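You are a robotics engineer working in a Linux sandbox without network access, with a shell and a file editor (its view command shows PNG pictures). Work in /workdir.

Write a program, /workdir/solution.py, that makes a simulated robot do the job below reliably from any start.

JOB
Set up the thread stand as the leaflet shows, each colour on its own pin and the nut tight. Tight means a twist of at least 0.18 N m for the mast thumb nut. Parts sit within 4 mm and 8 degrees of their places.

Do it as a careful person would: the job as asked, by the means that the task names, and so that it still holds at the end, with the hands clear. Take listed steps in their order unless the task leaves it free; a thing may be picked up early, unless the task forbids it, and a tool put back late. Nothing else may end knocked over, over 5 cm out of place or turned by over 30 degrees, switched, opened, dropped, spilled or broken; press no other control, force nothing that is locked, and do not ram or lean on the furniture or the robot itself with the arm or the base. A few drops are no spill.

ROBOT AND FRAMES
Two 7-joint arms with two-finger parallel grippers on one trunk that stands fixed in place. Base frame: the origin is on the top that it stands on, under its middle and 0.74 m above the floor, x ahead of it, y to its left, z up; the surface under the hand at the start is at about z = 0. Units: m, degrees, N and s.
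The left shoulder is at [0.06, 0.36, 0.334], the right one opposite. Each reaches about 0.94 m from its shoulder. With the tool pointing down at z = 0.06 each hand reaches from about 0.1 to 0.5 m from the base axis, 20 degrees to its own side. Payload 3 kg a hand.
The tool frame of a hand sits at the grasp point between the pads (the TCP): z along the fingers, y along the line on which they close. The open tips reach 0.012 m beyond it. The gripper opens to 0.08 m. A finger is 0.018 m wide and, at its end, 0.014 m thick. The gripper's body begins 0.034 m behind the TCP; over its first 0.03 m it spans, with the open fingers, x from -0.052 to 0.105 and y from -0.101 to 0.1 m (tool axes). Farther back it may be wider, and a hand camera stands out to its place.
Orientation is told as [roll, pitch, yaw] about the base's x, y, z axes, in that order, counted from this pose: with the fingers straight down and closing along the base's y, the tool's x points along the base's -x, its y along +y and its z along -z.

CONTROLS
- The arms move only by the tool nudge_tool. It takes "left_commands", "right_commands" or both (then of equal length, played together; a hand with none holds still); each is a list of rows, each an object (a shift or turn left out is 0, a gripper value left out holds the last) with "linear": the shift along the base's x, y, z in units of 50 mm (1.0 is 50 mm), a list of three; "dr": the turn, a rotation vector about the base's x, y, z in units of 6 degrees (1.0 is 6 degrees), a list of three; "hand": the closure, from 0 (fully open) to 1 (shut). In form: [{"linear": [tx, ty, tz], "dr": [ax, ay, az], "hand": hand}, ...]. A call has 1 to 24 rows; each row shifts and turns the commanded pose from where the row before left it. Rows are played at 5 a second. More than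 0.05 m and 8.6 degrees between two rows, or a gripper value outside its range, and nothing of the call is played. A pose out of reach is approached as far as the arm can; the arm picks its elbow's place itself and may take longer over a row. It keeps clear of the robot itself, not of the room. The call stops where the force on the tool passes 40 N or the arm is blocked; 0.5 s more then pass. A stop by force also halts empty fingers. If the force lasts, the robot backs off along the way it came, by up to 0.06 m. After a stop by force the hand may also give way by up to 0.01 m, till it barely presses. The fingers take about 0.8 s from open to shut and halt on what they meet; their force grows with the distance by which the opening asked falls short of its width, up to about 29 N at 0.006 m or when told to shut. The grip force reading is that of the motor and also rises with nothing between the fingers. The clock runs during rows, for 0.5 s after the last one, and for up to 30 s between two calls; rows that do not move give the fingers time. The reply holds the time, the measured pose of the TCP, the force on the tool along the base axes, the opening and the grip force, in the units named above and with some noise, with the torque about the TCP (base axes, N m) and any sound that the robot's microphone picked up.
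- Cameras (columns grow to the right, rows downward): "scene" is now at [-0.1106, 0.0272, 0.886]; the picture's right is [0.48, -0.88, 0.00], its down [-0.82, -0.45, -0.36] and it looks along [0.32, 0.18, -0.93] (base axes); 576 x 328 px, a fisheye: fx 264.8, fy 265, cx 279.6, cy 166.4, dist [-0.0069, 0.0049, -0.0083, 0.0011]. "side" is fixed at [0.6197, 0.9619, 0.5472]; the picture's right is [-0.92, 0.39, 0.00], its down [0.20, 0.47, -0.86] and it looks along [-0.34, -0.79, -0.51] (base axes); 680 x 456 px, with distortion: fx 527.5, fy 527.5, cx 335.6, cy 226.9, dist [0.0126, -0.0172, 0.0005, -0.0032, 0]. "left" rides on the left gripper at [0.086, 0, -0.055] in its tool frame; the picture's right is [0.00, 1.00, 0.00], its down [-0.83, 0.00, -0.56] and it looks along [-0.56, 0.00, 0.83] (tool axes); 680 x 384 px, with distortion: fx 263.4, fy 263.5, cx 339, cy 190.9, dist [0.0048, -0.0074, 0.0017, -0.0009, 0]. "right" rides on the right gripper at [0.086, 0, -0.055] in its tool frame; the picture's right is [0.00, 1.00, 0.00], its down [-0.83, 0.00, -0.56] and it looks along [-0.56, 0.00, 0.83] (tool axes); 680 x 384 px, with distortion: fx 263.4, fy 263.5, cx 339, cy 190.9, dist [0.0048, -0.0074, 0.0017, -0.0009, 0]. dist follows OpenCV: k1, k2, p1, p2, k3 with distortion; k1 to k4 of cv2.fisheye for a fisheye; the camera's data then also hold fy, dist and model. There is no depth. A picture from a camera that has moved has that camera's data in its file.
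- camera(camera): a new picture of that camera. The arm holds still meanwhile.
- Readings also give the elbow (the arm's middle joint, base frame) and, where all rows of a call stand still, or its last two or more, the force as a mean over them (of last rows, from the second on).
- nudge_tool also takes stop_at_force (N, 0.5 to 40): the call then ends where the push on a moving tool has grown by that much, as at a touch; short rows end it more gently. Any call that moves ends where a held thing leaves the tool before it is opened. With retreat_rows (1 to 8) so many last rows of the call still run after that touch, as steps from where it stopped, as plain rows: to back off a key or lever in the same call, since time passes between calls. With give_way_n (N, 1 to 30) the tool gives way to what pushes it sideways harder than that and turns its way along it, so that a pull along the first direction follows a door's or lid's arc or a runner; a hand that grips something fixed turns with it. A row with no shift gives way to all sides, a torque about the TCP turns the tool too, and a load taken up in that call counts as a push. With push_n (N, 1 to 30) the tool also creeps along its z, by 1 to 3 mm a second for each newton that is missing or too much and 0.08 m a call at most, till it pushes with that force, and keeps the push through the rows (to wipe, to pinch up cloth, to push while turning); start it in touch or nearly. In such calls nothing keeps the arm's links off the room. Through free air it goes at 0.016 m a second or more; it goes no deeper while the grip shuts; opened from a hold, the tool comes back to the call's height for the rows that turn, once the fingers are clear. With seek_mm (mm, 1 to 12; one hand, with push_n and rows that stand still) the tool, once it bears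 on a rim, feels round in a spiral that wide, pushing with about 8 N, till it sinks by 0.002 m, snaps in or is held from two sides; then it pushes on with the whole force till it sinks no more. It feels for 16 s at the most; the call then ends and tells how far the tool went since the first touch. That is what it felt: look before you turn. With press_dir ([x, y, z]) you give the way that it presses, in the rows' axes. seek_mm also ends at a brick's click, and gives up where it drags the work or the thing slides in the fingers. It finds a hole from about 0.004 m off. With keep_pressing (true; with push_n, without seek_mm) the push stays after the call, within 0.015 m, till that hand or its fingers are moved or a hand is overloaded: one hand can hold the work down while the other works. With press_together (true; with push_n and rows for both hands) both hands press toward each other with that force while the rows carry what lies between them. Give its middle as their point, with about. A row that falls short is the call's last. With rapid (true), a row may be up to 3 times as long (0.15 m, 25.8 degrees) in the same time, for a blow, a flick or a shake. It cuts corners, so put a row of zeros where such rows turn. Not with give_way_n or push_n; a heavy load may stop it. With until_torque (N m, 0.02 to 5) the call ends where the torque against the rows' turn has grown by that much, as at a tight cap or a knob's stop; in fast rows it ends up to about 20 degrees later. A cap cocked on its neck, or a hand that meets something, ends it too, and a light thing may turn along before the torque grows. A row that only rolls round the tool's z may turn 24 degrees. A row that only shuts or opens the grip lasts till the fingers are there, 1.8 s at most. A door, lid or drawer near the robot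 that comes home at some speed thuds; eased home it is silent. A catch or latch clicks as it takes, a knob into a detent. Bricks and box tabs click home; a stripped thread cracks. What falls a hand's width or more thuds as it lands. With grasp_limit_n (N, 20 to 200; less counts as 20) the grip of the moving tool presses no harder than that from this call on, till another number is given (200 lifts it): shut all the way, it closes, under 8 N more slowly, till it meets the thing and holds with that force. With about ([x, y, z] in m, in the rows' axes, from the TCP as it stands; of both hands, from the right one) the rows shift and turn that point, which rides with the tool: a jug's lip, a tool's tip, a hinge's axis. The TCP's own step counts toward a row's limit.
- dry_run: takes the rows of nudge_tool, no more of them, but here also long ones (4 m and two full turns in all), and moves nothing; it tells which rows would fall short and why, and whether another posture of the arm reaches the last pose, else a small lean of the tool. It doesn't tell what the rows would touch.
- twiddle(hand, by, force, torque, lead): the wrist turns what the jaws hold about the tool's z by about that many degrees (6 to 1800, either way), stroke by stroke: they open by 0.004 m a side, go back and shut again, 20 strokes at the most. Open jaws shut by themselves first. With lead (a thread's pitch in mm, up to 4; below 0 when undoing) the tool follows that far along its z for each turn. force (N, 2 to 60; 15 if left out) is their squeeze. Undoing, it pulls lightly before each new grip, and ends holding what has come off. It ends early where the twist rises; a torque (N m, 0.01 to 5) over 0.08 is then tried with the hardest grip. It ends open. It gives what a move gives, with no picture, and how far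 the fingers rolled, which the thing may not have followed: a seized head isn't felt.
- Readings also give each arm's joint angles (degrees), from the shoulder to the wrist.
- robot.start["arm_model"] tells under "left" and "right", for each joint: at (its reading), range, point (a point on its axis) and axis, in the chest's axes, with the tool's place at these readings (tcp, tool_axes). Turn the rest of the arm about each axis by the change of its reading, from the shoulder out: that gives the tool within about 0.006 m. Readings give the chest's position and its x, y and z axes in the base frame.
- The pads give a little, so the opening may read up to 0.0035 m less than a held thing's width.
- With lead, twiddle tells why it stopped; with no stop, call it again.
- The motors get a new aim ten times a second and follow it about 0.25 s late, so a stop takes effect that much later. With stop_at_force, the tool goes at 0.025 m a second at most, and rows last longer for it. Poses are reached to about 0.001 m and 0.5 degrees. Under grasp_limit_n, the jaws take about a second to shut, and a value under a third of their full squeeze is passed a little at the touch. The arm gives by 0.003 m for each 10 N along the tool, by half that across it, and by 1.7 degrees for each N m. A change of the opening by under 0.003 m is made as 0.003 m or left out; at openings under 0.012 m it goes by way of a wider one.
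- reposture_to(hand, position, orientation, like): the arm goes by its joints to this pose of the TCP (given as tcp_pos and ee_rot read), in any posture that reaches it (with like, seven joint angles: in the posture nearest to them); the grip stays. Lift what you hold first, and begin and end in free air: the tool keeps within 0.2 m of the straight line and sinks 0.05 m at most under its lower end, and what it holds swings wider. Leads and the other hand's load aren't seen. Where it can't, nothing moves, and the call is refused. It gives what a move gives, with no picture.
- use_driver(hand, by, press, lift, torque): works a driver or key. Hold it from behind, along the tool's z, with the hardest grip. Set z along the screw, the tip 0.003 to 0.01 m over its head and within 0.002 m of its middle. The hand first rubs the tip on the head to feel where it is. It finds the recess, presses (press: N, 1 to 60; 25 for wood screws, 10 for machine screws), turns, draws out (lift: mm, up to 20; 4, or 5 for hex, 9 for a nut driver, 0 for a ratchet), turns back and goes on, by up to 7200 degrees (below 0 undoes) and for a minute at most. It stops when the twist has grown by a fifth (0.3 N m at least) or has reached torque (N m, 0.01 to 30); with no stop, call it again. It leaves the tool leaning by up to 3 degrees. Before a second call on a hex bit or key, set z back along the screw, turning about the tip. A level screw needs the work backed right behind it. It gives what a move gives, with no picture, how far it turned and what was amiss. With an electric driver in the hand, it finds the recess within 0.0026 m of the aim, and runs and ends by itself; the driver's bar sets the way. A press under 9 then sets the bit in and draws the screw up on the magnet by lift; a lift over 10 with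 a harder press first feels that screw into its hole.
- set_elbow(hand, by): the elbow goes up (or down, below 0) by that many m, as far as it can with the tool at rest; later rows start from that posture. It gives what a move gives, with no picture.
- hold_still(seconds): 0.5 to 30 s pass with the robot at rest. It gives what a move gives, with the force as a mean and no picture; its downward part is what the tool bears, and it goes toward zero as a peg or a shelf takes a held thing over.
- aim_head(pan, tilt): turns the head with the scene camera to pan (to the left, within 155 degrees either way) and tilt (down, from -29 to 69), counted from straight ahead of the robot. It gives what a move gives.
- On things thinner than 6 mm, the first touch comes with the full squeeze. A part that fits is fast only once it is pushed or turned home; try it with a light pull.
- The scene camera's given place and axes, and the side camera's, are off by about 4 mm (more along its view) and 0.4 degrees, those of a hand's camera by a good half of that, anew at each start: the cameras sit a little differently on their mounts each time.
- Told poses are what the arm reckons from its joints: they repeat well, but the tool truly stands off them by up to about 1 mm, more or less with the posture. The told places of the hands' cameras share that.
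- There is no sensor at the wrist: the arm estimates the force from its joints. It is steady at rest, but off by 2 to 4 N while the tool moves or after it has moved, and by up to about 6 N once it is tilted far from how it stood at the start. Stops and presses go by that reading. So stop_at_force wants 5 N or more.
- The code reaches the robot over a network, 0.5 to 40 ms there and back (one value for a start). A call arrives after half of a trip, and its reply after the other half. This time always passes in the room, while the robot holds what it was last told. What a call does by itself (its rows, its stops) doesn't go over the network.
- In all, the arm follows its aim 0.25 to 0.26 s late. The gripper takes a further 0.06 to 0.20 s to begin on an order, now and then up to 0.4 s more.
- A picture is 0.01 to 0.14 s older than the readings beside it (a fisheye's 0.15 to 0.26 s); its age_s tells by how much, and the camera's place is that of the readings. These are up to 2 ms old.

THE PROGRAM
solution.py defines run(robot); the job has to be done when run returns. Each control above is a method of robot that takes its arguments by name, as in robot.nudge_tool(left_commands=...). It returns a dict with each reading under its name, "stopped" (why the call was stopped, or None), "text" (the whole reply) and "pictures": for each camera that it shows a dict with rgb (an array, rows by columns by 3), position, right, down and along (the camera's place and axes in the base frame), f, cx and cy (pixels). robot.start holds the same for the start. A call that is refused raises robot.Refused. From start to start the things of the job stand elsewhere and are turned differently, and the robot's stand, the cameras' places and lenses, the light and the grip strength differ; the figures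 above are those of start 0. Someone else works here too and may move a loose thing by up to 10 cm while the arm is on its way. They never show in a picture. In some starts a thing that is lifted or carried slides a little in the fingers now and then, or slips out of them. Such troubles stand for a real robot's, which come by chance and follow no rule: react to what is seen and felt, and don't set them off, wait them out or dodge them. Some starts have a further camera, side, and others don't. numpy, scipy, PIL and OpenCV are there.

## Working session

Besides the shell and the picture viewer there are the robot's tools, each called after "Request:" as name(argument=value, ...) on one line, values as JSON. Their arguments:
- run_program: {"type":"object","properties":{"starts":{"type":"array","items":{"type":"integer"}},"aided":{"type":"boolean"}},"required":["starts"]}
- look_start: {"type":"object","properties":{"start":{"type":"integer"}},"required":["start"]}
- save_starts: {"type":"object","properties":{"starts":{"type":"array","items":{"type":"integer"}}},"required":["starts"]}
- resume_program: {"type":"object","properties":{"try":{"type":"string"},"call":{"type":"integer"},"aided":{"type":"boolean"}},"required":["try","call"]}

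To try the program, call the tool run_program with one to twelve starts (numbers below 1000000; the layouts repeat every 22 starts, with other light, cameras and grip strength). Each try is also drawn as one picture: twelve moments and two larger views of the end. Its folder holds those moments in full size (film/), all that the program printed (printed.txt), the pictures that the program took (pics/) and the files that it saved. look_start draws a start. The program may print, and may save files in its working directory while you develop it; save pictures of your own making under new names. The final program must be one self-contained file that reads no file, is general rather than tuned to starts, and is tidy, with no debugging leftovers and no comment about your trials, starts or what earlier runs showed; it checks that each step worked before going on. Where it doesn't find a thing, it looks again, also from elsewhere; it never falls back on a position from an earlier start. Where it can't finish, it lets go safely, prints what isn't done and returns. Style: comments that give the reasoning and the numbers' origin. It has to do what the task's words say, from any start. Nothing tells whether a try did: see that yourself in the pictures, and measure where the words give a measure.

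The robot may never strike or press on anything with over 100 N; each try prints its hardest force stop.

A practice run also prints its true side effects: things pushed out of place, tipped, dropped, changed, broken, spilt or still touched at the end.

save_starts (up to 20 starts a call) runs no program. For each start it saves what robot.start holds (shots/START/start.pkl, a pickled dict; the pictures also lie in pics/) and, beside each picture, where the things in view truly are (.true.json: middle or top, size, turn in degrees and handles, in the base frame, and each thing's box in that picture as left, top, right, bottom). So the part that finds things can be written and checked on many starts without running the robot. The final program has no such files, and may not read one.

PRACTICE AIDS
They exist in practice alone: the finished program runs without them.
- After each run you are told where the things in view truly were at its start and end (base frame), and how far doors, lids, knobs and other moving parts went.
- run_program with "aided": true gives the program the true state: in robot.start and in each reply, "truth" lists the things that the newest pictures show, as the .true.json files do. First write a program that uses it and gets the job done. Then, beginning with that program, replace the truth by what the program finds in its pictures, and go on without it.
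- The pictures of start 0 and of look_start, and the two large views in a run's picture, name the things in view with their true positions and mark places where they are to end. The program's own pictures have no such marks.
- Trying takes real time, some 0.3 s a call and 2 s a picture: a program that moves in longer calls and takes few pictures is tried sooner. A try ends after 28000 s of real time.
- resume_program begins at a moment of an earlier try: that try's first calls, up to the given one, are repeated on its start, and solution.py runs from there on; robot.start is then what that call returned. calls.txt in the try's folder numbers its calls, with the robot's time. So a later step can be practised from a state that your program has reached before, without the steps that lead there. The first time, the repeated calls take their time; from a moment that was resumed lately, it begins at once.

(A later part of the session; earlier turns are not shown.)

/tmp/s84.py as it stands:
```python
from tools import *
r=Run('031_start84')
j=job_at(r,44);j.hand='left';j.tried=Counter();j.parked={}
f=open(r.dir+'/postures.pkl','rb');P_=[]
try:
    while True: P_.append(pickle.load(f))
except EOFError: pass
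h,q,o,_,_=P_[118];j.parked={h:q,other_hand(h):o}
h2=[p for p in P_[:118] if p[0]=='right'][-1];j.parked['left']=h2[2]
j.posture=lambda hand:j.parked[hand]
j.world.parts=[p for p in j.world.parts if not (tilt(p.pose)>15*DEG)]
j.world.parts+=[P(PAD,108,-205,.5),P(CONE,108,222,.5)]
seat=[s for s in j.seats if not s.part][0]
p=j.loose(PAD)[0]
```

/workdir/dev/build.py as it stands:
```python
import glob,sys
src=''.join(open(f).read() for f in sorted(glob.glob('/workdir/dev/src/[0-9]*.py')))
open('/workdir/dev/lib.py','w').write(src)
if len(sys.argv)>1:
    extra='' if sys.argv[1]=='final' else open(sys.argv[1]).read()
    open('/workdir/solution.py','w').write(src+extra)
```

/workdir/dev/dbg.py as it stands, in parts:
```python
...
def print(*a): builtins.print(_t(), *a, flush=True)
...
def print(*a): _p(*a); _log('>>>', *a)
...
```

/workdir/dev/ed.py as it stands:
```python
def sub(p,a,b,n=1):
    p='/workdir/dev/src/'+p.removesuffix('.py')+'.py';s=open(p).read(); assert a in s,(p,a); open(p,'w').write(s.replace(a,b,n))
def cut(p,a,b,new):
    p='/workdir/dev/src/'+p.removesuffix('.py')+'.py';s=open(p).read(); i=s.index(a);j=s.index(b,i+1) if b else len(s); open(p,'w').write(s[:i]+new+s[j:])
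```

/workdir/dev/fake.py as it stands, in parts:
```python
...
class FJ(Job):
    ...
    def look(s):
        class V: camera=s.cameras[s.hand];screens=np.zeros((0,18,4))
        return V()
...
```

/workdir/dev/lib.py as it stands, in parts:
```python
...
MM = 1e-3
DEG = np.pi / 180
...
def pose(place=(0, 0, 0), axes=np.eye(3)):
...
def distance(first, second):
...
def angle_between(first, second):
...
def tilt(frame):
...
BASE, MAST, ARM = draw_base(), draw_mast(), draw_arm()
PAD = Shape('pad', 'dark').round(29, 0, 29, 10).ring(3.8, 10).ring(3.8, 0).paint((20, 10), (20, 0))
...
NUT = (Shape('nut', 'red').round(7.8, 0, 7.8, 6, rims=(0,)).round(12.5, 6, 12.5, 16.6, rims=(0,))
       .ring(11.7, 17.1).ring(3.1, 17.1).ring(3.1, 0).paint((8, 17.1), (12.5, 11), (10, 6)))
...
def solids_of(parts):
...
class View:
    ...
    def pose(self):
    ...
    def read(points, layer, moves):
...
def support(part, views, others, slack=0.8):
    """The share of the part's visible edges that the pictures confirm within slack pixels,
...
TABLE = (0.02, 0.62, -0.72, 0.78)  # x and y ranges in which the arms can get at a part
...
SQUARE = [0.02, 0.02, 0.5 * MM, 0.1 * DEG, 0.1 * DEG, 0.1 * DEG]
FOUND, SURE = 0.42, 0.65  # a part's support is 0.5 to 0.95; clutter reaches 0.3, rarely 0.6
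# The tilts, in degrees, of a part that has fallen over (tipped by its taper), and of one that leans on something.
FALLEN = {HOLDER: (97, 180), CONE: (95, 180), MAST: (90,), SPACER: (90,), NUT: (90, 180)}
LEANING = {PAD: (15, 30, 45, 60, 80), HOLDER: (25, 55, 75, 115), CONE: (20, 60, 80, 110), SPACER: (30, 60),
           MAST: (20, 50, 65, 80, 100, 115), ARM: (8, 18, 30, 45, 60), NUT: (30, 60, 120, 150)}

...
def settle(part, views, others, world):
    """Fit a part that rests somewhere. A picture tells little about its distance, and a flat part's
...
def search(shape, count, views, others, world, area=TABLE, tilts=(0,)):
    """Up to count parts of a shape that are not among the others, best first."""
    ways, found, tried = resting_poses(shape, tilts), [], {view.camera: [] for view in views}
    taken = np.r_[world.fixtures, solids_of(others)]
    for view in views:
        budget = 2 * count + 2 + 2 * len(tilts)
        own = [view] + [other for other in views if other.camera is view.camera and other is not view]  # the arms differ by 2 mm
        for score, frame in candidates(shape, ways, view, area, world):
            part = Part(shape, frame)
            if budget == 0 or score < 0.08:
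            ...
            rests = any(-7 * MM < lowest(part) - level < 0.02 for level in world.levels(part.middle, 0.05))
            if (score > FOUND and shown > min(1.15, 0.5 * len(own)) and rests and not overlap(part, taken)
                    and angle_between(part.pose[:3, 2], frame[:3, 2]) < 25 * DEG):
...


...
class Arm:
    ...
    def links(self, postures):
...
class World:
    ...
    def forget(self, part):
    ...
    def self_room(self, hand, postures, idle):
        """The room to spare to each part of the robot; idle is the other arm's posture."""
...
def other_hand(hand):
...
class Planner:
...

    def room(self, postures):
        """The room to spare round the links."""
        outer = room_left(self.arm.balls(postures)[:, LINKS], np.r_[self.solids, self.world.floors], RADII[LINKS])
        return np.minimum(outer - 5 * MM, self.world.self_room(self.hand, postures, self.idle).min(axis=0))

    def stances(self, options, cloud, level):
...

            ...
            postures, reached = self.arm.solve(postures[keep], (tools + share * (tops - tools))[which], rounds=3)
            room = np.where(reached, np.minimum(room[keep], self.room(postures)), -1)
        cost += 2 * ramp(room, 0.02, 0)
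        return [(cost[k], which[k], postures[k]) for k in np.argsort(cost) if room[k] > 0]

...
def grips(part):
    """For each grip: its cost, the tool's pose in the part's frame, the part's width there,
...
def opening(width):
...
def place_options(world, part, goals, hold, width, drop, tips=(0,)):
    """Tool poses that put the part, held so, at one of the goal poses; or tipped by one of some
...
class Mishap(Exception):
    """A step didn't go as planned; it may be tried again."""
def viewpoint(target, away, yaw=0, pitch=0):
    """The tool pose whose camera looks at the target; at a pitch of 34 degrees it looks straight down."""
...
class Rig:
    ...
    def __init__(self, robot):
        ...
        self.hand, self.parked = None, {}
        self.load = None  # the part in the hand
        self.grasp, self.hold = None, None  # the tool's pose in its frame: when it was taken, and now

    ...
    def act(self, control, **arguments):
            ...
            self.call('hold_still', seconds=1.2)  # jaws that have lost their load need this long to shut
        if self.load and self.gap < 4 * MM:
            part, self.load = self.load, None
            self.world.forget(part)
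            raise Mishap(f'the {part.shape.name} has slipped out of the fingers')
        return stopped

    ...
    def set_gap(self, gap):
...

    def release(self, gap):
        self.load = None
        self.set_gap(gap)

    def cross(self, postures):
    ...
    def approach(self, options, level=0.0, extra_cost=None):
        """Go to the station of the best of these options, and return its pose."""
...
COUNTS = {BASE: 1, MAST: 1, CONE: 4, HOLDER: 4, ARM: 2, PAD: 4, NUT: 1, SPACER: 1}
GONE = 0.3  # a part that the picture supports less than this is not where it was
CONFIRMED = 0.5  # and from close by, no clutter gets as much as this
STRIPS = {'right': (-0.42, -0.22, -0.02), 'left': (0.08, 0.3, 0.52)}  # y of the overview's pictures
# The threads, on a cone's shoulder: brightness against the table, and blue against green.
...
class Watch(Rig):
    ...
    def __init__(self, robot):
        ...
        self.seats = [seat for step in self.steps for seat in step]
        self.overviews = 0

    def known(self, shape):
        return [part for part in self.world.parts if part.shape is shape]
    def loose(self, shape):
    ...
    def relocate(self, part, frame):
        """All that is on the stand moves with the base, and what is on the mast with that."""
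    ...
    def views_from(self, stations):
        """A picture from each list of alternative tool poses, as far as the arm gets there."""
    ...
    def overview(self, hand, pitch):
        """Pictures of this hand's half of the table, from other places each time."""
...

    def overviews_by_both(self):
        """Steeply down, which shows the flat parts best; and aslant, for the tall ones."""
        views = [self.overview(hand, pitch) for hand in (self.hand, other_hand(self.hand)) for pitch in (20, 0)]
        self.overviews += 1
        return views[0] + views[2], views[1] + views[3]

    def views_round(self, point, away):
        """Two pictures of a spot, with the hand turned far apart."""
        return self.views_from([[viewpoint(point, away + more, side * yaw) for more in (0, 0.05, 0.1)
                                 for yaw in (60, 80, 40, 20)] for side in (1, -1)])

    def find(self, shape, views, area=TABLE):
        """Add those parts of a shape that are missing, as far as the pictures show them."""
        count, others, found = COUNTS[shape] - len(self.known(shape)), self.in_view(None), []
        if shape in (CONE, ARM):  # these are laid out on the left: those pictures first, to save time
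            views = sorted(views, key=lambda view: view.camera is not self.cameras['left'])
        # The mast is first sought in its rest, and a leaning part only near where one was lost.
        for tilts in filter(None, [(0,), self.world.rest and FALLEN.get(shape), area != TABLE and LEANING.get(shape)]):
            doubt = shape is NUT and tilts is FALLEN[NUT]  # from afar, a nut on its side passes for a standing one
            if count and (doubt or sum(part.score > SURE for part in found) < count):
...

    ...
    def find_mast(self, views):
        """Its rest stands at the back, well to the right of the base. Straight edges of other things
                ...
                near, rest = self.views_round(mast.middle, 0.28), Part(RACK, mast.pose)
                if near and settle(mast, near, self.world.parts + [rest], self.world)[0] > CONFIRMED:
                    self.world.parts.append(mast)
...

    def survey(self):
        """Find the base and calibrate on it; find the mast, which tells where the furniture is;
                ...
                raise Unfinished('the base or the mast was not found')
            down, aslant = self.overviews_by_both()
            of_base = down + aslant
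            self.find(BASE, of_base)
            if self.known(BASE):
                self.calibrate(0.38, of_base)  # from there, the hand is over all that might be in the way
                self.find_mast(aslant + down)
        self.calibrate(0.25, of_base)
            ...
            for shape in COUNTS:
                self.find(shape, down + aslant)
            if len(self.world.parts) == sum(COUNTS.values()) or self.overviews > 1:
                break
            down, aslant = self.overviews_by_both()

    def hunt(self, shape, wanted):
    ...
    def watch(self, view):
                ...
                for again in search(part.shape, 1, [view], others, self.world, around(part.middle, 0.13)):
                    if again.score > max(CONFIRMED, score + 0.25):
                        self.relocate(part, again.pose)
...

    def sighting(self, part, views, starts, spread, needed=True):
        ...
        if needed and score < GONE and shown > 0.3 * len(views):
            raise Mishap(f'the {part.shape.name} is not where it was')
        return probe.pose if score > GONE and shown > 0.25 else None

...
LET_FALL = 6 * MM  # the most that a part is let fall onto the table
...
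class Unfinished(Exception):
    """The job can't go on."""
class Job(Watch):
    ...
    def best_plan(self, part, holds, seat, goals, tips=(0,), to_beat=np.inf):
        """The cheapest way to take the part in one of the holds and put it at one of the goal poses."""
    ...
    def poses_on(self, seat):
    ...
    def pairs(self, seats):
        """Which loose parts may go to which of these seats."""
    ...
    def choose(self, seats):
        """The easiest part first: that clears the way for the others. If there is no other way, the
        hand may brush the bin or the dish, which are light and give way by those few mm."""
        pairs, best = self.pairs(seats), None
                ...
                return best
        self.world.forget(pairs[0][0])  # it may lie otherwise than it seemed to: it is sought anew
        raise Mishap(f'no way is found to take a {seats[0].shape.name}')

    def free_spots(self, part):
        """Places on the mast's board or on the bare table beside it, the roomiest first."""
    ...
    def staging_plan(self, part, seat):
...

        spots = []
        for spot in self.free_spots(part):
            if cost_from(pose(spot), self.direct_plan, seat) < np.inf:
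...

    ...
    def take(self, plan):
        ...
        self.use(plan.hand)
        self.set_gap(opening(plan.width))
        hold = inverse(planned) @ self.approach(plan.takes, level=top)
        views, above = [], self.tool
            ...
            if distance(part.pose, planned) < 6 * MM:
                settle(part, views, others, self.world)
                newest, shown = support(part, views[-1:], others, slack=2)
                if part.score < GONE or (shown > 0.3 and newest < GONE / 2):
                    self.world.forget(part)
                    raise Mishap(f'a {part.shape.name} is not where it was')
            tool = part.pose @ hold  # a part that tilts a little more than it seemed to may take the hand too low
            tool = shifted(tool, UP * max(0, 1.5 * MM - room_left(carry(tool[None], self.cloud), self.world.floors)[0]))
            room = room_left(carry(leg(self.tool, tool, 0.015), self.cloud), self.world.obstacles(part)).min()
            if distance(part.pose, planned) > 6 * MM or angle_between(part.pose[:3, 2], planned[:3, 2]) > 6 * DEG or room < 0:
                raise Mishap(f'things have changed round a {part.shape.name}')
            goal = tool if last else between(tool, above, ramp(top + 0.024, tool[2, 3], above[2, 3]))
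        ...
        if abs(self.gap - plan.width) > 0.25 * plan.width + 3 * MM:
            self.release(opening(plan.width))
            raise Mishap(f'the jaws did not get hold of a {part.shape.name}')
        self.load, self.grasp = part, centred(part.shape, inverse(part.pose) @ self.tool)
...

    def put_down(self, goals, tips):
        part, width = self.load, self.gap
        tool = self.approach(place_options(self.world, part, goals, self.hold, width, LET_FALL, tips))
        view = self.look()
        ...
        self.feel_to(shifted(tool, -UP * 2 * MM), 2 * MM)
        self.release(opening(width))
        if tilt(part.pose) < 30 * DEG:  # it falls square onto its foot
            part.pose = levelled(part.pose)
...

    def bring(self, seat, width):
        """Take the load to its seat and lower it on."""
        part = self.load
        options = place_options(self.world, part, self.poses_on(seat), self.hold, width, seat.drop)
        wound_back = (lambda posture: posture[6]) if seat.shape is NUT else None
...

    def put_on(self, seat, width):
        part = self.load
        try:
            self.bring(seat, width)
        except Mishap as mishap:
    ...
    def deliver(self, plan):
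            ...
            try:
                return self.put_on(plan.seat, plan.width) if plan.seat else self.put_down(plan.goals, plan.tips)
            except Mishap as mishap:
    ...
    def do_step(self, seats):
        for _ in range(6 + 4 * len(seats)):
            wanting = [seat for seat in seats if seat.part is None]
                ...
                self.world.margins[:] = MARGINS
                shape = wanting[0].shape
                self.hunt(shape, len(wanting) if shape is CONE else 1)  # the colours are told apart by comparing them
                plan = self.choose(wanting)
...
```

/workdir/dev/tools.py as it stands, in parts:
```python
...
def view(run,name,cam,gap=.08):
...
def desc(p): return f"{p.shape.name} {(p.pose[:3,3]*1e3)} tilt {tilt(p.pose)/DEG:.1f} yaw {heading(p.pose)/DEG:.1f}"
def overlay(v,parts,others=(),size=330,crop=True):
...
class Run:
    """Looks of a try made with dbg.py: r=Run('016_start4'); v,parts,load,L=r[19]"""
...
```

```bash
cd /workdir/dev; python3 - <<'EOF'
from ed import *
# --- search thresholds and poses
sub('4_search',"FOUND, SURE = 0.42, 0.65  # a part's support is 0.5 to 0.95; clutter reaches 0.3, rarely 0.6","FOUND, SURE = 0.52, 0.65  # a part's support is 0.6 to 0.95; clutter reaches 0.3, rarely 0.5")
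sub('4_search',"# The tilts, in degrees, of a part that has fallen over (tipped by its taper), and of one that leans on something.","# The tilts, in degrees, of a part that has fallen over (tipped by its taper; the nut may also rest on\n# the rims of collar and knob), and of one that leans on something.")
sub('4_search',"NUT: (90, 180)}","NUT: (90, 55, 180)}")
sub('4_search',"PAD: (15, 30, 45, 60, 80)","PAD: (15, 30, 45)")
sub('4_search',"NUT: (30, 60, 120, 150)","NUT: (30, 120, 150)")
sub('4_search',"    taken = np.r_[world.fixtures, solids_of(others)]\n","    taken = np.r_[world.fixtures, solids_of(others)]\n    least = FOUND if world.rest else 0.8 * FOUND  # base and mast are sought before the cameras are well calibrated\n")
sub('4_search',"if (score > FOUND and shown","if (score > least and shown")
sub('9a_watch',"CONFIRMED = 0.5  # and from close by, no clutter gets as much as this\n","")
sub('9a_watch',"self.world)[0] > CONFIRMED:","self.world)[0] > FOUND:")
sub('9a_watch',"if again.score > max(CONFIRMED, score + 0.25):","if again.score > score + 0.25:")
sub('9a_watch',"""        # The mast is first sought in its rest, and a leaning part only near where one was lost.
        for tilts in filter(None, [(0,), self.world.rest and FALLEN.get(shape), area != TABLE and LEANING.get(shape)]):
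""","""        # A leaning part is sought only near where one was lost. In a single picture, too much passes for one.
        for tilts in filter(None, [(0,), FALLEN.get(shape), area != TABLE and LEANING.get(shape)][:len(views)]):
""")
# --- overviews
cut('9a_watch','    def overviews_by_both(self):','    def find(self, shape, views, area=TABLE):','''    def overviews_by_both(self):
        """Steeply down, which shows the flat parts best; aslant, for the tall ones; and back toward the robot."""
        pitches = (20, 0, 40)
        rows = [{pitch: self.overview(hand, pitch) for pitch in sorted(pitches)} for hand in (self.hand, other_hand(self.hand))]
        self.overviews += 1
        return [view for pitch in pitches for row in rows for view in row[pitch]]

    def views_round(self, point, away):
        """Two pictures of a spot, with the hand turned far apart; or, near the robot, from over either side."""
        return self.views_from([[viewpoint(point, away + more, side * yaw) for more in (0, 0.05, 0.1) for yaw in (60, 80, 40, 20)]
                                + [viewpoint(point + [0.03, side * aside, 0], 0.35, pitch=34) for aside in (0.12, 0.06)]
                                for side in (1, -1)])

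''')
sub('9a_watch','''            down, aslant = self.overviews_by_both()
            of_base = down + aslant
            self.find(BASE, of_base)
''','''            views = self.overviews_by_both()
            of_base = views.copy()
            self.find(BASE, views)
''')
sub('9a_watch',"self.find_mast(aslant + down)","self.find_mast(sorted(views, key=lambda view: view.tool[2, 2]))  # the slanting views first")
sub('9a_watch','''                self.find(shape, down + aslant)
            if len(self.world.parts) == sum(COUNTS.values()) or self.overviews > 1:
                break
            down, aslant = self.overviews_by_both()
''','''                self.find(shape, views)
            if len(self.world.parts) == sum(COUNTS.values()) or self.overviews > 1:
                break
            views = self.overviews_by_both()
''')
sub('9a_watch','''                down, aslant = self.overviews_by_both()
                self.find(shape, down + aslant)
        if len(self.loose(shape)) < wanted:
            raise Unfinished(f'a {shape.name} was not found')
''','''                self.find(shape, self.overviews_by_both())
        if len(self.loose(shape)) < wanted:
            raise Unfinished(f'a {shape.name} was not found')

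    def hunt_stand(self):
        """Look all over the table for the base, which takes along all that is on it."""
        base, self.astray = self.known(BASE)[0], False
        others = [part for shape in COUNTS for part in self.loose(shape) if part is not base]
        for again in search(BASE, 1, self.overviews_by_both(), others, self.world):
            self.relocate(base, again.pose)
''')
sub('9a_watch',"        self.overviews = 0\n","        self.overviews = 0\n        self.astray = False  # the stand has been missed at its place\n")
sub('9a_watch',"""            raise Mishap(f'the {part.shape.name} is not where it was')
        return probe""","""            self.astray = True
            raise Mishap(f'the {part.shape.name} is not where it was')
        return probe""")
sub('9b_job',"                shape = wanting[0].shape\n","                if self.astray:\n                    self.hunt_stand()\n                shape = wanting[0].shape\n")
sub('9b_job',"range(6 + 4 * len(seats))","range(10 + 4 * len(seats))")
# --- slips onto a pin
sub('8_rig',"""        if self.load and self.gap < 4 * MM:
            part, self.load = self.load, None
            self.world.forget(part)
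""","""        # They may have shut on a pin or on the mast's tenon instead; or on a cone's neck, which still holds it.
        if self.load and self.gap < min(0.65 * self.width, 0.02):
            part = self.load
            self.release()
            self.world.forget(part)
""")
sub('8_rig',"""    def release(self, gap):
        self.load = None
        self.set_gap(gap)
""","""    def release(self):
        self.load = None
        self.set_gap(opening(self.width))
""")
sub('8_rig',"        self.load = None  # the part in the hand\n","        self.load, self.width = None, None  # the part in the hand, and its width between the fingers\n")
sub('9b_job',"        self.set_gap(opening(plan.width))\n        hold =","        self.width = plan.width\n        self.release()\n        hold =")
sub('9b_job',"            self.release(opening(plan.width))\n","            self.release()\n")
sub('9b_job',"""        part, width = self.load, self.gap
        tool = self.approach(place_options(self.world, part, goals, self.hold, width, LET_FALL, tips))""","""        part = self.load
        tool = self.approach(place_options(self.world, part, goals, self.hold, self.width, LET_FALL, tips))""")
sub('9b_job',"        self.release(opening(width))\n        if tilt","        self.release()\n        if tilt")
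sub('9b_job',"    def bring(self, seat, width):","    def bring(self, seat):")
sub('9b_job',"self.poses_on(seat), self.hold, width, seat.drop)","self.poses_on(seat), self.hold, self.width, seat.drop)")
sub('9b_job',"    def put_on(self, seat, width):","    def put_on(self, seat):")
sub('9b_job',"self.bring(seat, width)","self.bring(seat)")
sub('9b_job',"        self.release(opening(width))\n        seat.part","        self.release()\n        seat.part")
sub('9b_job',"self.put_on(plan.seat, plan.width)","self.put_on(plan.seat)")
# --- take
sub('9b_job',"""                settle(part, views, others, self.world)
                newest, shown = support(part, views[-1:], others, slack=2)
                if part.score < GONE or (shown > 0.3 and newest < GONE / 2):
                    self.world.forget(part)
                    raise Mishap(f'a {part.shape.name} is not where it was')
""","""                settle(part, views, others, self.world)
            moved = distance(part.pose, planned) > 6 * MM or angle_between(part.pose[:3, 2], planned[:3, 2]) > 6 * DEG
            newest, shown = support(part, views[-1:], others, slack=2)
            if part.score < (FOUND if moved else GONE) or (shown > 0.3 and newest < GONE / 2):
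                self.world.forget(part)
                raise Mishap(f'a {part.shape.name} is not where it was')
""")
sub('9b_job',"            if distance(part.pose, planned) > 6 * MM or angle_between(part.pose[:3, 2], planned[:3, 2]) > 6 * DEG or room < 0:\n","            if moved or room < 0:\n")
# --- soft margins, quick refusal of staging
sub('9b_job','''        spots = []
        for spot in self.free_spots(part):''','''        if tilt(part.pose) < 40 * DEG and not self.best_plan(part, grips(part), None, [part.pose]):
            return None  # it can't even be lifted and put back
        spots = []
        for spot in self.free_spots(part):''')
sub('9b_job','''hand may brush the bin or the dish, which are light and give way by those few mm."""''','''hand may brush the bin or the dish, which are light and give way by those few mm; and at the
        bottom of a move, it is left to the controller how near the robot's own parts it may come."""''')
sub('9b_job',"        self.world.forget(pairs[0][0])  # it may lie otherwise than it seemed to: it is sought anew\n","        # The least sure one may lie otherwise than it seemed to: it is sought anew.\n        self.world.forget(min((part for part, _ in pairs), key=lambda part: part.score))\n")
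sub('6_room','''    def room(self, postures):
        """The room to spare round the links."""''','''    def room(self, postures, leeway=0.0):
        """The room to spare round the links, with some leeway toward the robot's own parts."""''')
sub('6_room',"self.world.self_room(self.hand, postures, self.idle).min(axis=0))","self.world.self_room(self.hand, postures, self.idle).min(axis=0) + leeway)")
sub('6_room',"            room = np.where(reached, np.minimum(room[keep], self.room(postures)), -1)\n","            leeway = 2.5 * self.world.brush * (1 - share)\n            room = np.where(reached, np.minimum(room[keep], self.room(postures, leeway)), -1)\n")
EOF
sed -i 's/brush/give/g' /dev/null; python3 build.py; python3 lint.py lib.py; cat > /tmp/a.py <<'EOF'
exec(open('/tmp/s84.py').read())
j.world.parts.remove(j.loose(PAD)[1])
t=time.process_time();pl=j.choose([seat]);print(j.world.brush,pl.hand,pl.cost,pl.seat and pl.seat.name,tilt(pl.takes[0].tool)/DEG,time.process_time()-t)
for n in range(22):
    import fake
    t=time.process_time();k=fake.FJ(n);k.survey();print(n,k.robot.calls,f'{time.process_time()-t:.0f}s',end='; ',flush=True)
EOF
export OMP_NUM_THREADS=1; PYTHONPATH=$PYTHONPATH:. python3 /tmp/a.py
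```

```text
unused: ['heading']
attrs never set: set() | methods never called: []
0.008 left 12.088125384281051 pad for green 148.00637958273933 11.615775421sed: couldn't edit /dev/null: not a regular file
Traceback (most recent call last):
  File "/tmp/a.py", line 6, in <module>
    t=time.process_time();k=fake.FJ(n);k.survey();print(n,k.robot.calls,f'{time.process_time()-t:.0f}s',end='; ',flush=True)
                                       ~~~~~~~~^^
  File "/workdir/dev/lib.py", line 1596, in survey
    self.find_mast(sorted(views, key=lambda view: view.tool[2, 2]))  # the slanting views first
                   ~~~~~~^^^^^^^^^^^^^^^^^^^^^^^^^^^^^^^^^^^^^^^^^
  File "/workdir/dev/lib.py", line 1596, in <lambda>
    self.find_mast(sorted(views, key=lambda view: view.tool[2, 2]))  # the slanting views first
                                                  ^^^^^^^^^
AttributeError: 'V' object has no attribute 'tool'
```

```bash
cd /workdir/dev; sed -i 's/class V: camera=s.cameras\[s.hand\];/class V: tool=s.tool;camera=s.cameras[s.hand];/' fake.py; cat > /tmp/a.py <<'EOF'
import fake,time
for n in range(22):
    t=time.process_time();k=fake.FJ(n);k.survey();print(n,k.robot.calls,f'{time.process_time()-t:.0f}s',end='; ',flush=True)
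EOF
export OMP_NUM_THREADS=1; PYTHONPATH=$PYTHONPATH:. python3 /tmp/a.py; python3 build.py dbg.py; cat > /tmp/b.py <<'EOF'
from tools import *
r=Run('030_start76')
ims=[];lab=[]
for n in (133,134):
    v,parts,load,l=r[n];nut=[p for p in parts if p.shape is NUT];print(n,desc(nut[0]),support(nut[0],[v],parts,2))
    ims.append(overlay(v,nut,parts,size=260));lab.append(str(n))
    ims.append(cv2.resize(overlay(v,nut,parts,crop=False),(460,260)));lab.append('')
cv2.imwrite('/workdir/pics/m.png',np.concatenate(ims,axis=1))
EOF
PYTHONPATH=$PYTHONPATH:. python3 /tmp/b.py
```

```text
0 69 2s; 1 63 2s; 2 63 2s; 3 64 2s; 4 70 2s; 5 63 2s; 6 58 2s; 7 67 2s; 8 64 2s; 9 69 2s; 10 64 2s; 11 61 2s; 12 63 2s; 13 64 1s; 14 67 2s; 15 68 2s; 16 65 2s; 17 62 1s; 18 64 2s; 19 58 1s; 20 73 2s; 21 63 2s; 133 nut [ 504.6 -409.7    8. ] tilt 0.0 yaw 0.0 (np.float64(0.6799695454937424), np.float64(1.0))
134 nut [ 504.1 -410.3    9. ] tilt 0.0 yaw 0.0 (np.float64(0.0), np.float64(1.0))
```

View /workdir/pics/m.png

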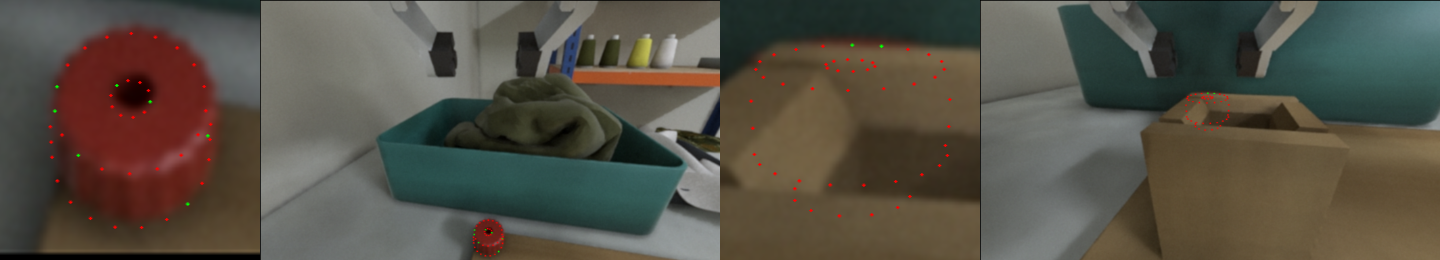

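Request:
run_program(starts=[104,105,106,96,98,113], aided=true)

```text
start 104: the program ran to its end; ended at 1344 s after 675 calls; force stops 0; side effects: none; picture: runs/032_start104/film.png
truly, at the start (base frame, m): thread stand base middle [0.355, -0.15, 0.045], turned -90.0 degrees; cone pad middle [0.253, -0.312, 0.013], turned -90.0 degrees; cone holder middle [0.42, -0.31, 0.033], turned -90.0 degrees; overlock cone middle [0.42, 0.018, 0.067], turned 124.0 degrees; cone pad middle [0.253, -0.4, 0.013], turned -90.0 degrees; cone holder middle [0.386, -0.418, 0.033], turned -111.0 degrees; overlock cone middle [0.28, 0.099, 0.067], turned -1.0 degrees; cone pad middle [0.169, -0.501, 0.005], turned 64.0 degrees; cone holder middle [0.478, -0.505, 0.033], turned -166.0 degrees; overlock cone middle [0.107, 0.021, 0.059], turned -81.0 degrees; cone pad middle [0.335, -0.304, 0.013], turned -49.0 degrees; cone holder middle [0.49, -0.371, 0.033], turned 157.0 degrees; overlock cone middle [0.449, 0.135, 0.067], turned -61.0 degrees; square mast middle [0.483, -0.445, 0.118], turned -90.0 degrees; thread guide arm middle [0.32, 0.21, 0.018], turned 0.0 degrees; thread guide arm middle [0.32, 0.26, 0.018], turned 0.0 degrees
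truly, at the end (base frame, m): thread stand base middle [0.355, -0.15, 0.045], turned -90.0 degrees; cone pad middle [0.413, -0.091, 0.019], turned -111.0 degrees; cone holder middle [0.297, -0.093, 0.049], turned -51.0 degrees; overlock cone middle [0.414, -0.092, 0.083], turned 143.0 degrees; cone pad middle [0.297, -0.208, 0.019], turned -50.0 degrees; cone holder middle [0.413, -0.092, 0.049], turned -80.0 degrees; overlock cone middle [0.413, -0.208, 0.083], turned -21.0 degrees; cone pad middle [0.413, -0.208, 0.019], turned 81.0 degrees; cone holder middle [0.413, -0.208, 0.049], turned -126.0 degrees; overlock cone middle [0.297, -0.091, 0.083], turned 43.0 degrees; cone pad middle [0.298, -0.092, 0.019], turned 65.0 degrees; cone holder middle [0.298, -0.207, 0.049], turned 174.0 degrees; overlock cone middle [0.297, -0.208, 0.083], turned 178.0 degrees; square mast middle [0.355, -0.15, 0.124], turned -45.0 degrees; thread guide arm middle [0.355, -0.15, 0.193], turned -45.0 degrees; thread guide arm middle [0.355, -0.15, 0.217], turned 45.0 degrees
[ 119.8   57 c93 p28] survey 18 parts
[ 183.2   70 c109 p30] Once more: the pad has slipped out of the fingers.
[ 531.8  118 c279 p65] Once more: the holder has slipped out of the fingers.
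[ 614.4  123 c326 p74] Once more: things have changed round a holder.
[ 627.5  124 c334 p75] Once more: things have changed round a holder.
[1344.0  180 c635 p130] The thread stand is set up, and its nut is tight.
[1344.0  180 c635 p130] END

start 105: the program ran to its end; ended at 1363 s after 669 calls; force stops 0; side effects: none; picture: runs/032_start105/film.png
truly, at the start (base frame, m): thread stand base middle [0.347, 0.051, 0.045], turned -86.0 degrees; cone pad middle [0.253, -0.112, 0.013], turned -90.0 degrees; cone holder middle [0.42, -0.11, 0.033], turned -90.0 degrees; overlock cone middle [0.36, 0.234, 0.067], turned -90.0 degrees; cone pad middle [0.291, -0.255, 0.013], turned 9.0 degrees; cone holder middle [0.375, -0.203, 0.033], turned 169.0 degrees; overlock cone middle [0.245, 0.345, 0.067], turned -6.0 degrees; cone pad middle [0.166, -0.248, 0.005], turned -168.0 degrees; cone holder middle [0.415, -0.285, 0.033], turned -90.0 degrees; overlock cone middle [0.234, 0.237, 0.067], turned 146.0 degrees; cone pad middle [0.34, -0.112, 0.013], turned -90.0 degrees; cone holder middle [0.485, -0.16, 0.033], turned -90.0 degrees; overlock cone middle [0.405, 0.323, 0.067], turned 3.0 degrees; square mast middle [0.483, -0.245, 0.118], turned -90.0 degrees; thread guide arm middle [0.323, 0.421, 0.018], turned 0.0 degrees; thread guide arm middle [0.323, 0.471, 0.018], turned 0.0 degrees
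truly, at the end (base frame, m): thread stand base middle [0.347, 0.051, 0.045], turned -86.0 degrees; cone pad middle [0.293, -0.011, 0.019], turned -76.0 degrees; cone holder middle [0.285, 0.105, 0.049], turned -56.0 degrees; overlock cone middle [0.401, 0.113, 0.083], turned -106.0 degrees; cone pad middle [0.401, 0.113, 0.019], turned 55.0 degrees; cone holder middle [0.293, -0.01, 0.049], turned -157.0 degrees; overlock cone middle [0.409, -0.002, 0.083], turned -51.0 degrees; cone pad middle [0.408, -0.002, 0.019], turned -81.0 degrees; cone holder middle [0.409, -0.002, 0.049], turned -36.0 degrees; overlock cone middle [0.285, 0.105, 0.083], turned 120.0 degrees; cone pad middle [0.285, 0.105, 0.019], turned -69.0 degrees; cone holder middle [0.401, 0.114, 0.049], turned -56.0 degrees; overlock cone middle [0.293, -0.011, 0.083], turned -133.0 degrees; square mast middle [0.347, 0.051, 0.124], turned -42.0 degrees; thread guide arm middle [0.347, 0.051, 0.217], turned -135.0 degrees; thread guide arm middle [0.347, 0.051, 0.193], turned -41.0 degrees
[ 119.0   44 c92 p28] survey 18 parts
[1035.9  154 c543 p112] Once more: things have changed round a nut.
[1125.7  164 c581 p120] Once more: a nut is not where it was.
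[1362.8  168 c627 p128] The thread stand is set up, and its nut is tight.
[1362.8  168 c627 p128] END

start 106: the program ran to its end; ended at 765 s after 343 calls; force stops 0; side effects: none; picture: runs/032_start106/film.png
truly, at the start (base frame, m): thread stand base middle [0.29, -0.046, 0.045], turned -92.0 degrees; cone pad middle [0.108, -0.205, 0.005], turned 56.0 degrees; cone holder middle [0.358, -0.2, 0.033], turned 5.0 degrees; overlock cone middle [0.391, 0.139, 0.067], turned 166.0 degrees; cone pad middle [0.209, -0.217, 0.013], turned -70.0 degrees; cone holder middle [0.377, -0.294, 0.033], turned -30.0 degrees; overlock cone middle [0.108, 0.222, 0.059], turned 152.0 degrees; cone pad middle [0.185, -0.384, 0.013], turned -144.0 degrees; cone holder middle [0.332, -0.398, 0.033], turned 33.0 degrees; overlock cone middle [0.087, 0.118, 0.059], turned -94.0 degrees; cone pad middle [0.29, -0.212, 0.013], turned -90.0 degrees; cone holder middle [0.44, -0.4, 0.033], turned 126.0 degrees; overlock cone middle [0.322, 0.245, 0.067], turned 173.0 degrees; square mast middle [0.433, -0.345, 0.118], turned -90.0 degrees; thread guide arm middle [0.27, 0.31, 0.018], turned 0.0 degrees; thread guide arm middle [0.27, 0.36, 0.018], turned 0.0 degrees
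truly, at the end (base frame, m): thread stand base middle [0.29, -0.046, 0.045], turned -92.0 degrees; cone pad middle [0.351, 0.009, 0.019], turned 97.0 degrees; cone holder middle [0.416, -0.237, 0.033], turned 4.0 degrees; overlock cone middle [0.391, 0.139, 0.067], turned 166.0 degrees; cone pad middle [0.229, -0.101, 0.019], turned -51.0 degrees; cone holder middle [0.377, -0.294, 0.033], turned -30.0 degrees; overlock cone middle [0.108, 0.222, 0.059], turned 152.0 degrees; cone pad middle [0.185, -0.384, 0.013], turned -144.0 degrees; cone holder middle [0.332, -0.398, 0.033], turned 33.0 degrees; overlock cone middle [0.087, 0.118, 0.059], turned -94.0 degrees; cone pad middle [0.235, 0.014, 0.019], turned -93.0 degrees; cone holder middle [0.44, -0.4, 0.033], turned 126.0 degrees; overlock cone middle [0.322, 0.245, 0.067], turned 173.0 degrees; square mast middle [0.433, -0.345, 0.118], turned -90.0 degrees; thread guide arm middle [0.27, 0.31, 0.018], turned 0.0 degrees; thread guide arm middle [0.27, 0.36, 0.018], turned 0.0 degrees
[ 114.5   70 c90 p28] survey 18 parts
[ 292.4  101 c162 p42] It may have fallen into place: the pad has slipped out of the fingers.
[ 321.9  114 c174 p43] Once more: the right arm finds no way there.
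[ 339.1  126 c178 p43] Once more: the right arm finds no way there.
[ 364.0  138 c186 p43] Once more: the left arm finds no way there.
[ 379.6  150 c189 p43] Once more: the left arm finds no way there.
[ 407.1  161 c200 p43] Once more: the right arm finds no way there.
[ 424.6  173 c205 p43] Once more: the right arm finds no way there.
[ 449.5  185 c214 p43] Once more: the left arm finds no way there.
[ 465.3  197 c217 p43] Once more: the left arm finds no way there.
[ 493.7  209 c227 p43] Once more: the right arm finds no way there.
[ 512.3  222 c232 p43] Once more: the right arm finds no way there.
[ 538.9  234 c240 p43] Once more: the left arm finds no way there.
[ 554.3  247 c243 p43] Once more: the left arm finds no way there.
[ 571.0  259 c246 p43] Once more: the left arm was stopped: stopped (left hand): the arm was blocked; the commanded pose is now the measured one.
[ 584.0  271 c247 p43] Once more: the left arm was stopped: stopped (left hand): the arm was blocked (forearm on something outside); the commanded pose is now the measured one.
[ 596.4  282 c248 p43] Once more: the left arm was stopped: stopped (left hand): the arm was blocked (forearm on something outside); the commanded pose is now the measured one.
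[ 615.1  295 c253 p43] Once more: the left arm finds no way there.
[ 642.1  307 c263 p43] Once more: the right arm finds no way there.
[ 659.2  318 c268 p43] Once more: the right arm finds no way there.
[ 685.2  331 c276 p43] Once more: the left arm finds no way there.
[ 700.4  343 c279 p43] Once more: the left arm finds no way there.
[ 726.0  355 c288 p43] Once more: the right arm finds no way there.
[ 742.7  367 c292 p43] Once more: the right arm finds no way there.
[ 761.4  378 c296 p43] Once more: the left arm was stopped: stopped (left hand): the arm was blocked (forearm on something outside); the commanded pose is now the measured one.
[ 761.4  378 c296 p43] Stopping: the tries are used up.
[ 765.3  378 c299 p43] Not done: pad for khaki, holder for black, holder for white, holder for green, holder for khaki, mast, black cone, white cone, green cone, khaki cone, lower guide arm, spacer, upper guide arm, nut, tightening the nut.
[ 765.3  378 c299 p43] END

start 96: the program ran to its end; ended at 1272 s after 627 calls; force stops 0; side effects: none; picture: runs/032_start96/film.png
truly, at the start (base frame, m): thread stand base middle [0.352, -0.145, 0.045], turned -91.0 degrees; cone pad middle [0.253, -0.312, 0.013], turned -90.0 degrees; cone holder middle [0.42, -0.31, 0.033], turned -90.0 degrees; overlock cone middle [0.394, 0.009, 0.067], turned -171.0 degrees; cone pad middle [0.253, -0.4, 0.013], turned -90.0 degrees; cone holder middle [0.415, -0.39, 0.033], turned -90.0 degrees; overlock cone middle [0.263, 0.118, 0.067], turned -90.0 degrees; cone pad middle [0.14, -0.52, 0.005], turned 34.0 degrees; cone holder middle [0.451, -0.503, 0.033], turned 149.0 degrees; overlock cone middle [0.141, 0.053, 0.059], turned 106.0 degrees; cone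 pad middle [0.34, -0.312, 0.013], turned -90.0 degrees; cone holder middle [0.485, -0.36, 0.033], turned -90.0 degrees; overlock cone middle [0.44, 0.136, 0.067], turned -153.0 degrees; square mast middle [0.483, -0.445, 0.118], turned -90.0 degrees; thread guide arm middle [0.32, 0.21, 0.018], turned 0.0 degrees; thread guide arm middle [0.32, 0.26, 0.018], turned 0.0 degrees
truly, at the end (base frame, m): thread stand base middle [0.352, -0.145, 0.045], turned -91.0 degrees; cone pad middle [0.293, -0.202, 0.019], turned -71.0 degrees; cone holder middle [0.295, -0.086, 0.049], turned -51.0 degrees; overlock cone middle [0.412, -0.09, 0.083], turned 137.0 degrees; cone pad middle [0.411, -0.087, 0.019], turned -113.0 degrees; cone holder middle [0.411, -0.088, 0.049], turned -41.0 degrees; overlock cone middle [0.409, -0.204, 0.083], turned -142.0 degrees; cone pad middle [0.409, -0.204, 0.019], turned 80.0 degrees; cone holder middle [0.41, -0.204, 0.049], turned -142.0 degrees; overlock cone middle [0.295, -0.086, 0.083], turned -135.0 degrees; cone pad middle [0.294, -0.086, 0.019], turned -13.0 degrees; cone holder middle [0.293, -0.201, 0.049], turned -82.0 degrees; overlock cone middle [0.293, -0.202, 0.083], turned 86.0 degrees; square mast middle [0.352, -0.145, 0.124], turned -46.0 degrees; thread guide arm middle [0.352, -0.144, 0.193], turned -47.0 degrees; thread guide arm middle [0.352, -0.144, 0.217], turned 44.0 degrees
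[ 127.3   51 c94 p28] survey 18 parts
[ 232.0   73 c129 p35] Once more: a pad is not where it was.
[1272.1  162 c590 p124] The thread stand is set up, and its nut is tight.
[1272.1  162 c590 p124] END

start 98: the program ran to its end; ended at 1195 s after 696 calls; force stops 0; side effects: none; picture: runs/032_start98/film.png
truly, at the start (base frame, m): thread stand base middle [0.267, -0.055, 0.045], turned 180.0 degrees; cone pad middle [0.253, -0.212, 0.013], turned -90.0 degrees; cone holder middle [0.42, -0.21, 0.033], turned -90.0 degrees; overlock cone middle [0.378, 0.104, 0.067], turned 142.0 degrees; cone pad middle [0.217, -0.298, 0.013], turned 128.0 degrees; cone holder middle [0.415, -0.29, 0.033], turned -90.0 degrees; overlock cone middle [0.257, 0.24, 0.067], turned -156.0 degrees; cone pad middle [0.253, -0.388, 0.013], turned -90.0 degrees; cone holder middle [0.398, -0.375, 0.033], turned -117.0 degrees; overlock cone middle [0.089, 0.167, 0.059], turned 68.0 degrees; cone pad middle [0.337, -0.254, 0.013], turned -40.0 degrees; cone holder middle [0.485, -0.26, 0.033], turned -90.0 degrees; overlock cone middle [0.482, 0.201, 0.067], turned 22.0 degrees; square mast middle [0.483, -0.345, 0.118], turned -90.0 degrees; thread guide arm middle [0.32, 0.31, 0.018], turned 0.0 degrees; thread guide arm middle [0.32, 0.36, 0.018], turned 0.0 degrees
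truly, at the end (base frame, m): thread stand base middle [0.267, -0.055, 0.045], turned 180.0 degrees; cone pad middle [0.325, 0.003, 0.019], turned -82.0 degrees; cone holder middle [0.325, 0.002, 0.049], turned -79.0 degrees; overlock cone middle [0.324, -0.113, 0.083], turned 121.0 degrees; cone pad middle [0.325, -0.114, 0.019], turned 166.0 degrees; cone holder middle [0.209, 0.003, 0.049], turned -40.0 degrees; overlock cone middle [0.209, -0.113, 0.083], turned 65.0 degrees; cone pad middle [0.209, -0.113, 0.019], turned -43.0 degrees; cone holder middle [0.209, -0.113, 0.049], turned -168.0 degrees; overlock cone middle [0.324, 0.004, 0.083], turned 179.0 degrees; cone pad middle [0.209, 0.003, 0.019], turned 12.0 degrees; cone holder middle [0.325, -0.114, 0.049], turned -61.0 degrees; overlock cone middle [0.21, 0.002, 0.083], turned 0.0 degrees; square mast middle [0.267, -0.055, 0.124], turned -45.0 degrees; thread guide arm middle [0.267, -0.055, 0.193], turned -134.0 degrees; thread guide arm middle [0.267, -0.055, 0.217], turned -45.0 degrees
[ 118.6   56 c92 p28] survey 18 parts
[ 360.1   92 c200 p50] Once more: things have changed round a holder.
[ 713.7  138 c384 p86] Once more: the right arm finds no way there.
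[ 741.2  146 c395 p88] Once more: the cone has slipped out of the fingers.
[1006.1  169 c539 p116] Once more: no way is found to take a nut.
[1027.2  171 c553 p119] Once more: no way is found to take a nut.
[1040.6  174 c562 p122] Once more: no way is found to take a nut.
[1054.4  177 c571 p125] Once more: no way is found to take a nut.
[1068.0  179 c580 p128] Once more: no way is found to take a nut.
[1081.6  182 c589 p131] Once more: no way is found to take a nut.
[1095.1  184 c598 p134] Once more: no way is found to take a nut.
[1108.5  187 c607 p137] Once more: no way is found to take a nut.
[1121.9  189 c616 p140] Once more: no way is found to take a nut.
[1135.5  192 c625 p143] Once more: no way is found to take a nut.
[1149.2  194 c634 p146] Once more: no way is found to take a nut.
[1162.6  197 c643 p149] Once more: no way is found to take a nut.
[1176.2  200 c652 p152] Once more: no way is found to take a nut.
[1189.8  202 c661 p155] Once more: no way is found to take a nut.
[1189.8  202 c661 p155] Stopping: the tries are used up.
[1194.9  202 c662 p155] Not done: nut, tightening the nut.
[1194.9  202 c662 p155] END

start 113: the program ran to its end; ended at 1350 s after 656 calls; force stops 0; side effects: none; picture: runs/032_start113/film.png
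truly, at the start (base frame, m): thread stand base middle [0.355, -0.05, 0.045], turned -90.0 degrees; cone pad middle [0.253, -0.212, 0.013], turned -90.0 degrees; cone holder middle [0.42, -0.21, 0.033], turned -90.0 degrees; overlock cone middle [0.376, 0.242, 0.067], turned 177.0 degrees; cone pad middle [0.22, -0.299, 0.013], turned 139.0 degrees; cone holder middle [0.426, -0.331, 0.033], turned -109.0 degrees; overlock cone middle [0.263, 0.218, 0.067], turned -90.0 degrees; cone pad middle [0.212, -0.398, 0.012], turned 111.0 degrees; cone holder middle [0.437, -0.403, 0.033], turned 146.0 degrees; overlock cone middle [0.117, 0.118, 0.059], turned 107.0 degrees; cone pad middle [0.34, -0.212, 0.013], turned -90.0 degrees; cone holder middle [0.485, -0.26, 0.033], turned -90.0 degrees; overlock cone middle [0.45, 0.109, 0.067], turned 61.0 degrees; square mast middle [0.483, -0.345, 0.118], turned -90.0 degrees; thread guide arm middle [0.32, 0.31, 0.018], turned 0.0 degrees; thread guide arm middle [0.32, 0.36, 0.018], turned 0.0 degrees
truly, at the end (base frame, m): thread stand base middle [0.355, -0.05, 0.045], turned -90.0 degrees; cone pad middle [0.297, -0.107, 0.019], turned -80.0 degrees; cone holder middle [0.297, 0.008, 0.049], turned -50.0 degrees; overlock cone middle [0.414, 0.007, 0.083], turned 163.0 degrees; cone pad middle [0.413, 0.008, 0.019], turned 29.0 degrees; cone holder middle [0.414, 0.008, 0.049], turned -79.0 degrees; overlock cone middle [0.413, -0.107, 0.083], turned 0.0 degrees; cone pad middle [0.413, -0.108, 0.019], turned 29.0 degrees; cone holder middle [0.413, -0.108, 0.049], turned 127.0 degrees; overlock cone middle [0.295, 0.008, 0.083], turned 47.0 degrees; cone pad middle [0.297, 0.007, 0.019], turned -39.0 degrees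; cone holder middle [0.297, -0.107, 0.049], turned -61.0 degrees; overlock cone middle [0.297, -0.108, 0.083], turned -49.0 degrees; square mast middle [0.355, -0.05, 0.124], turned -45.0 degrees; thread guide arm middle [0.356, -0.05, 0.193], turned -45.0 degrees; thread guide arm middle [0.355, -0.05, 0.217], turned -137.0 degrees
[ 117.3   45 c91 p28] survey 18 parts
[ 686.9  116 c363 p79] Once more: a cone is not where it was.
[1349.6  196 c617 p123] The thread stand is set up, and its nut is tight.
[1349.6  196 c617 p123] END
```

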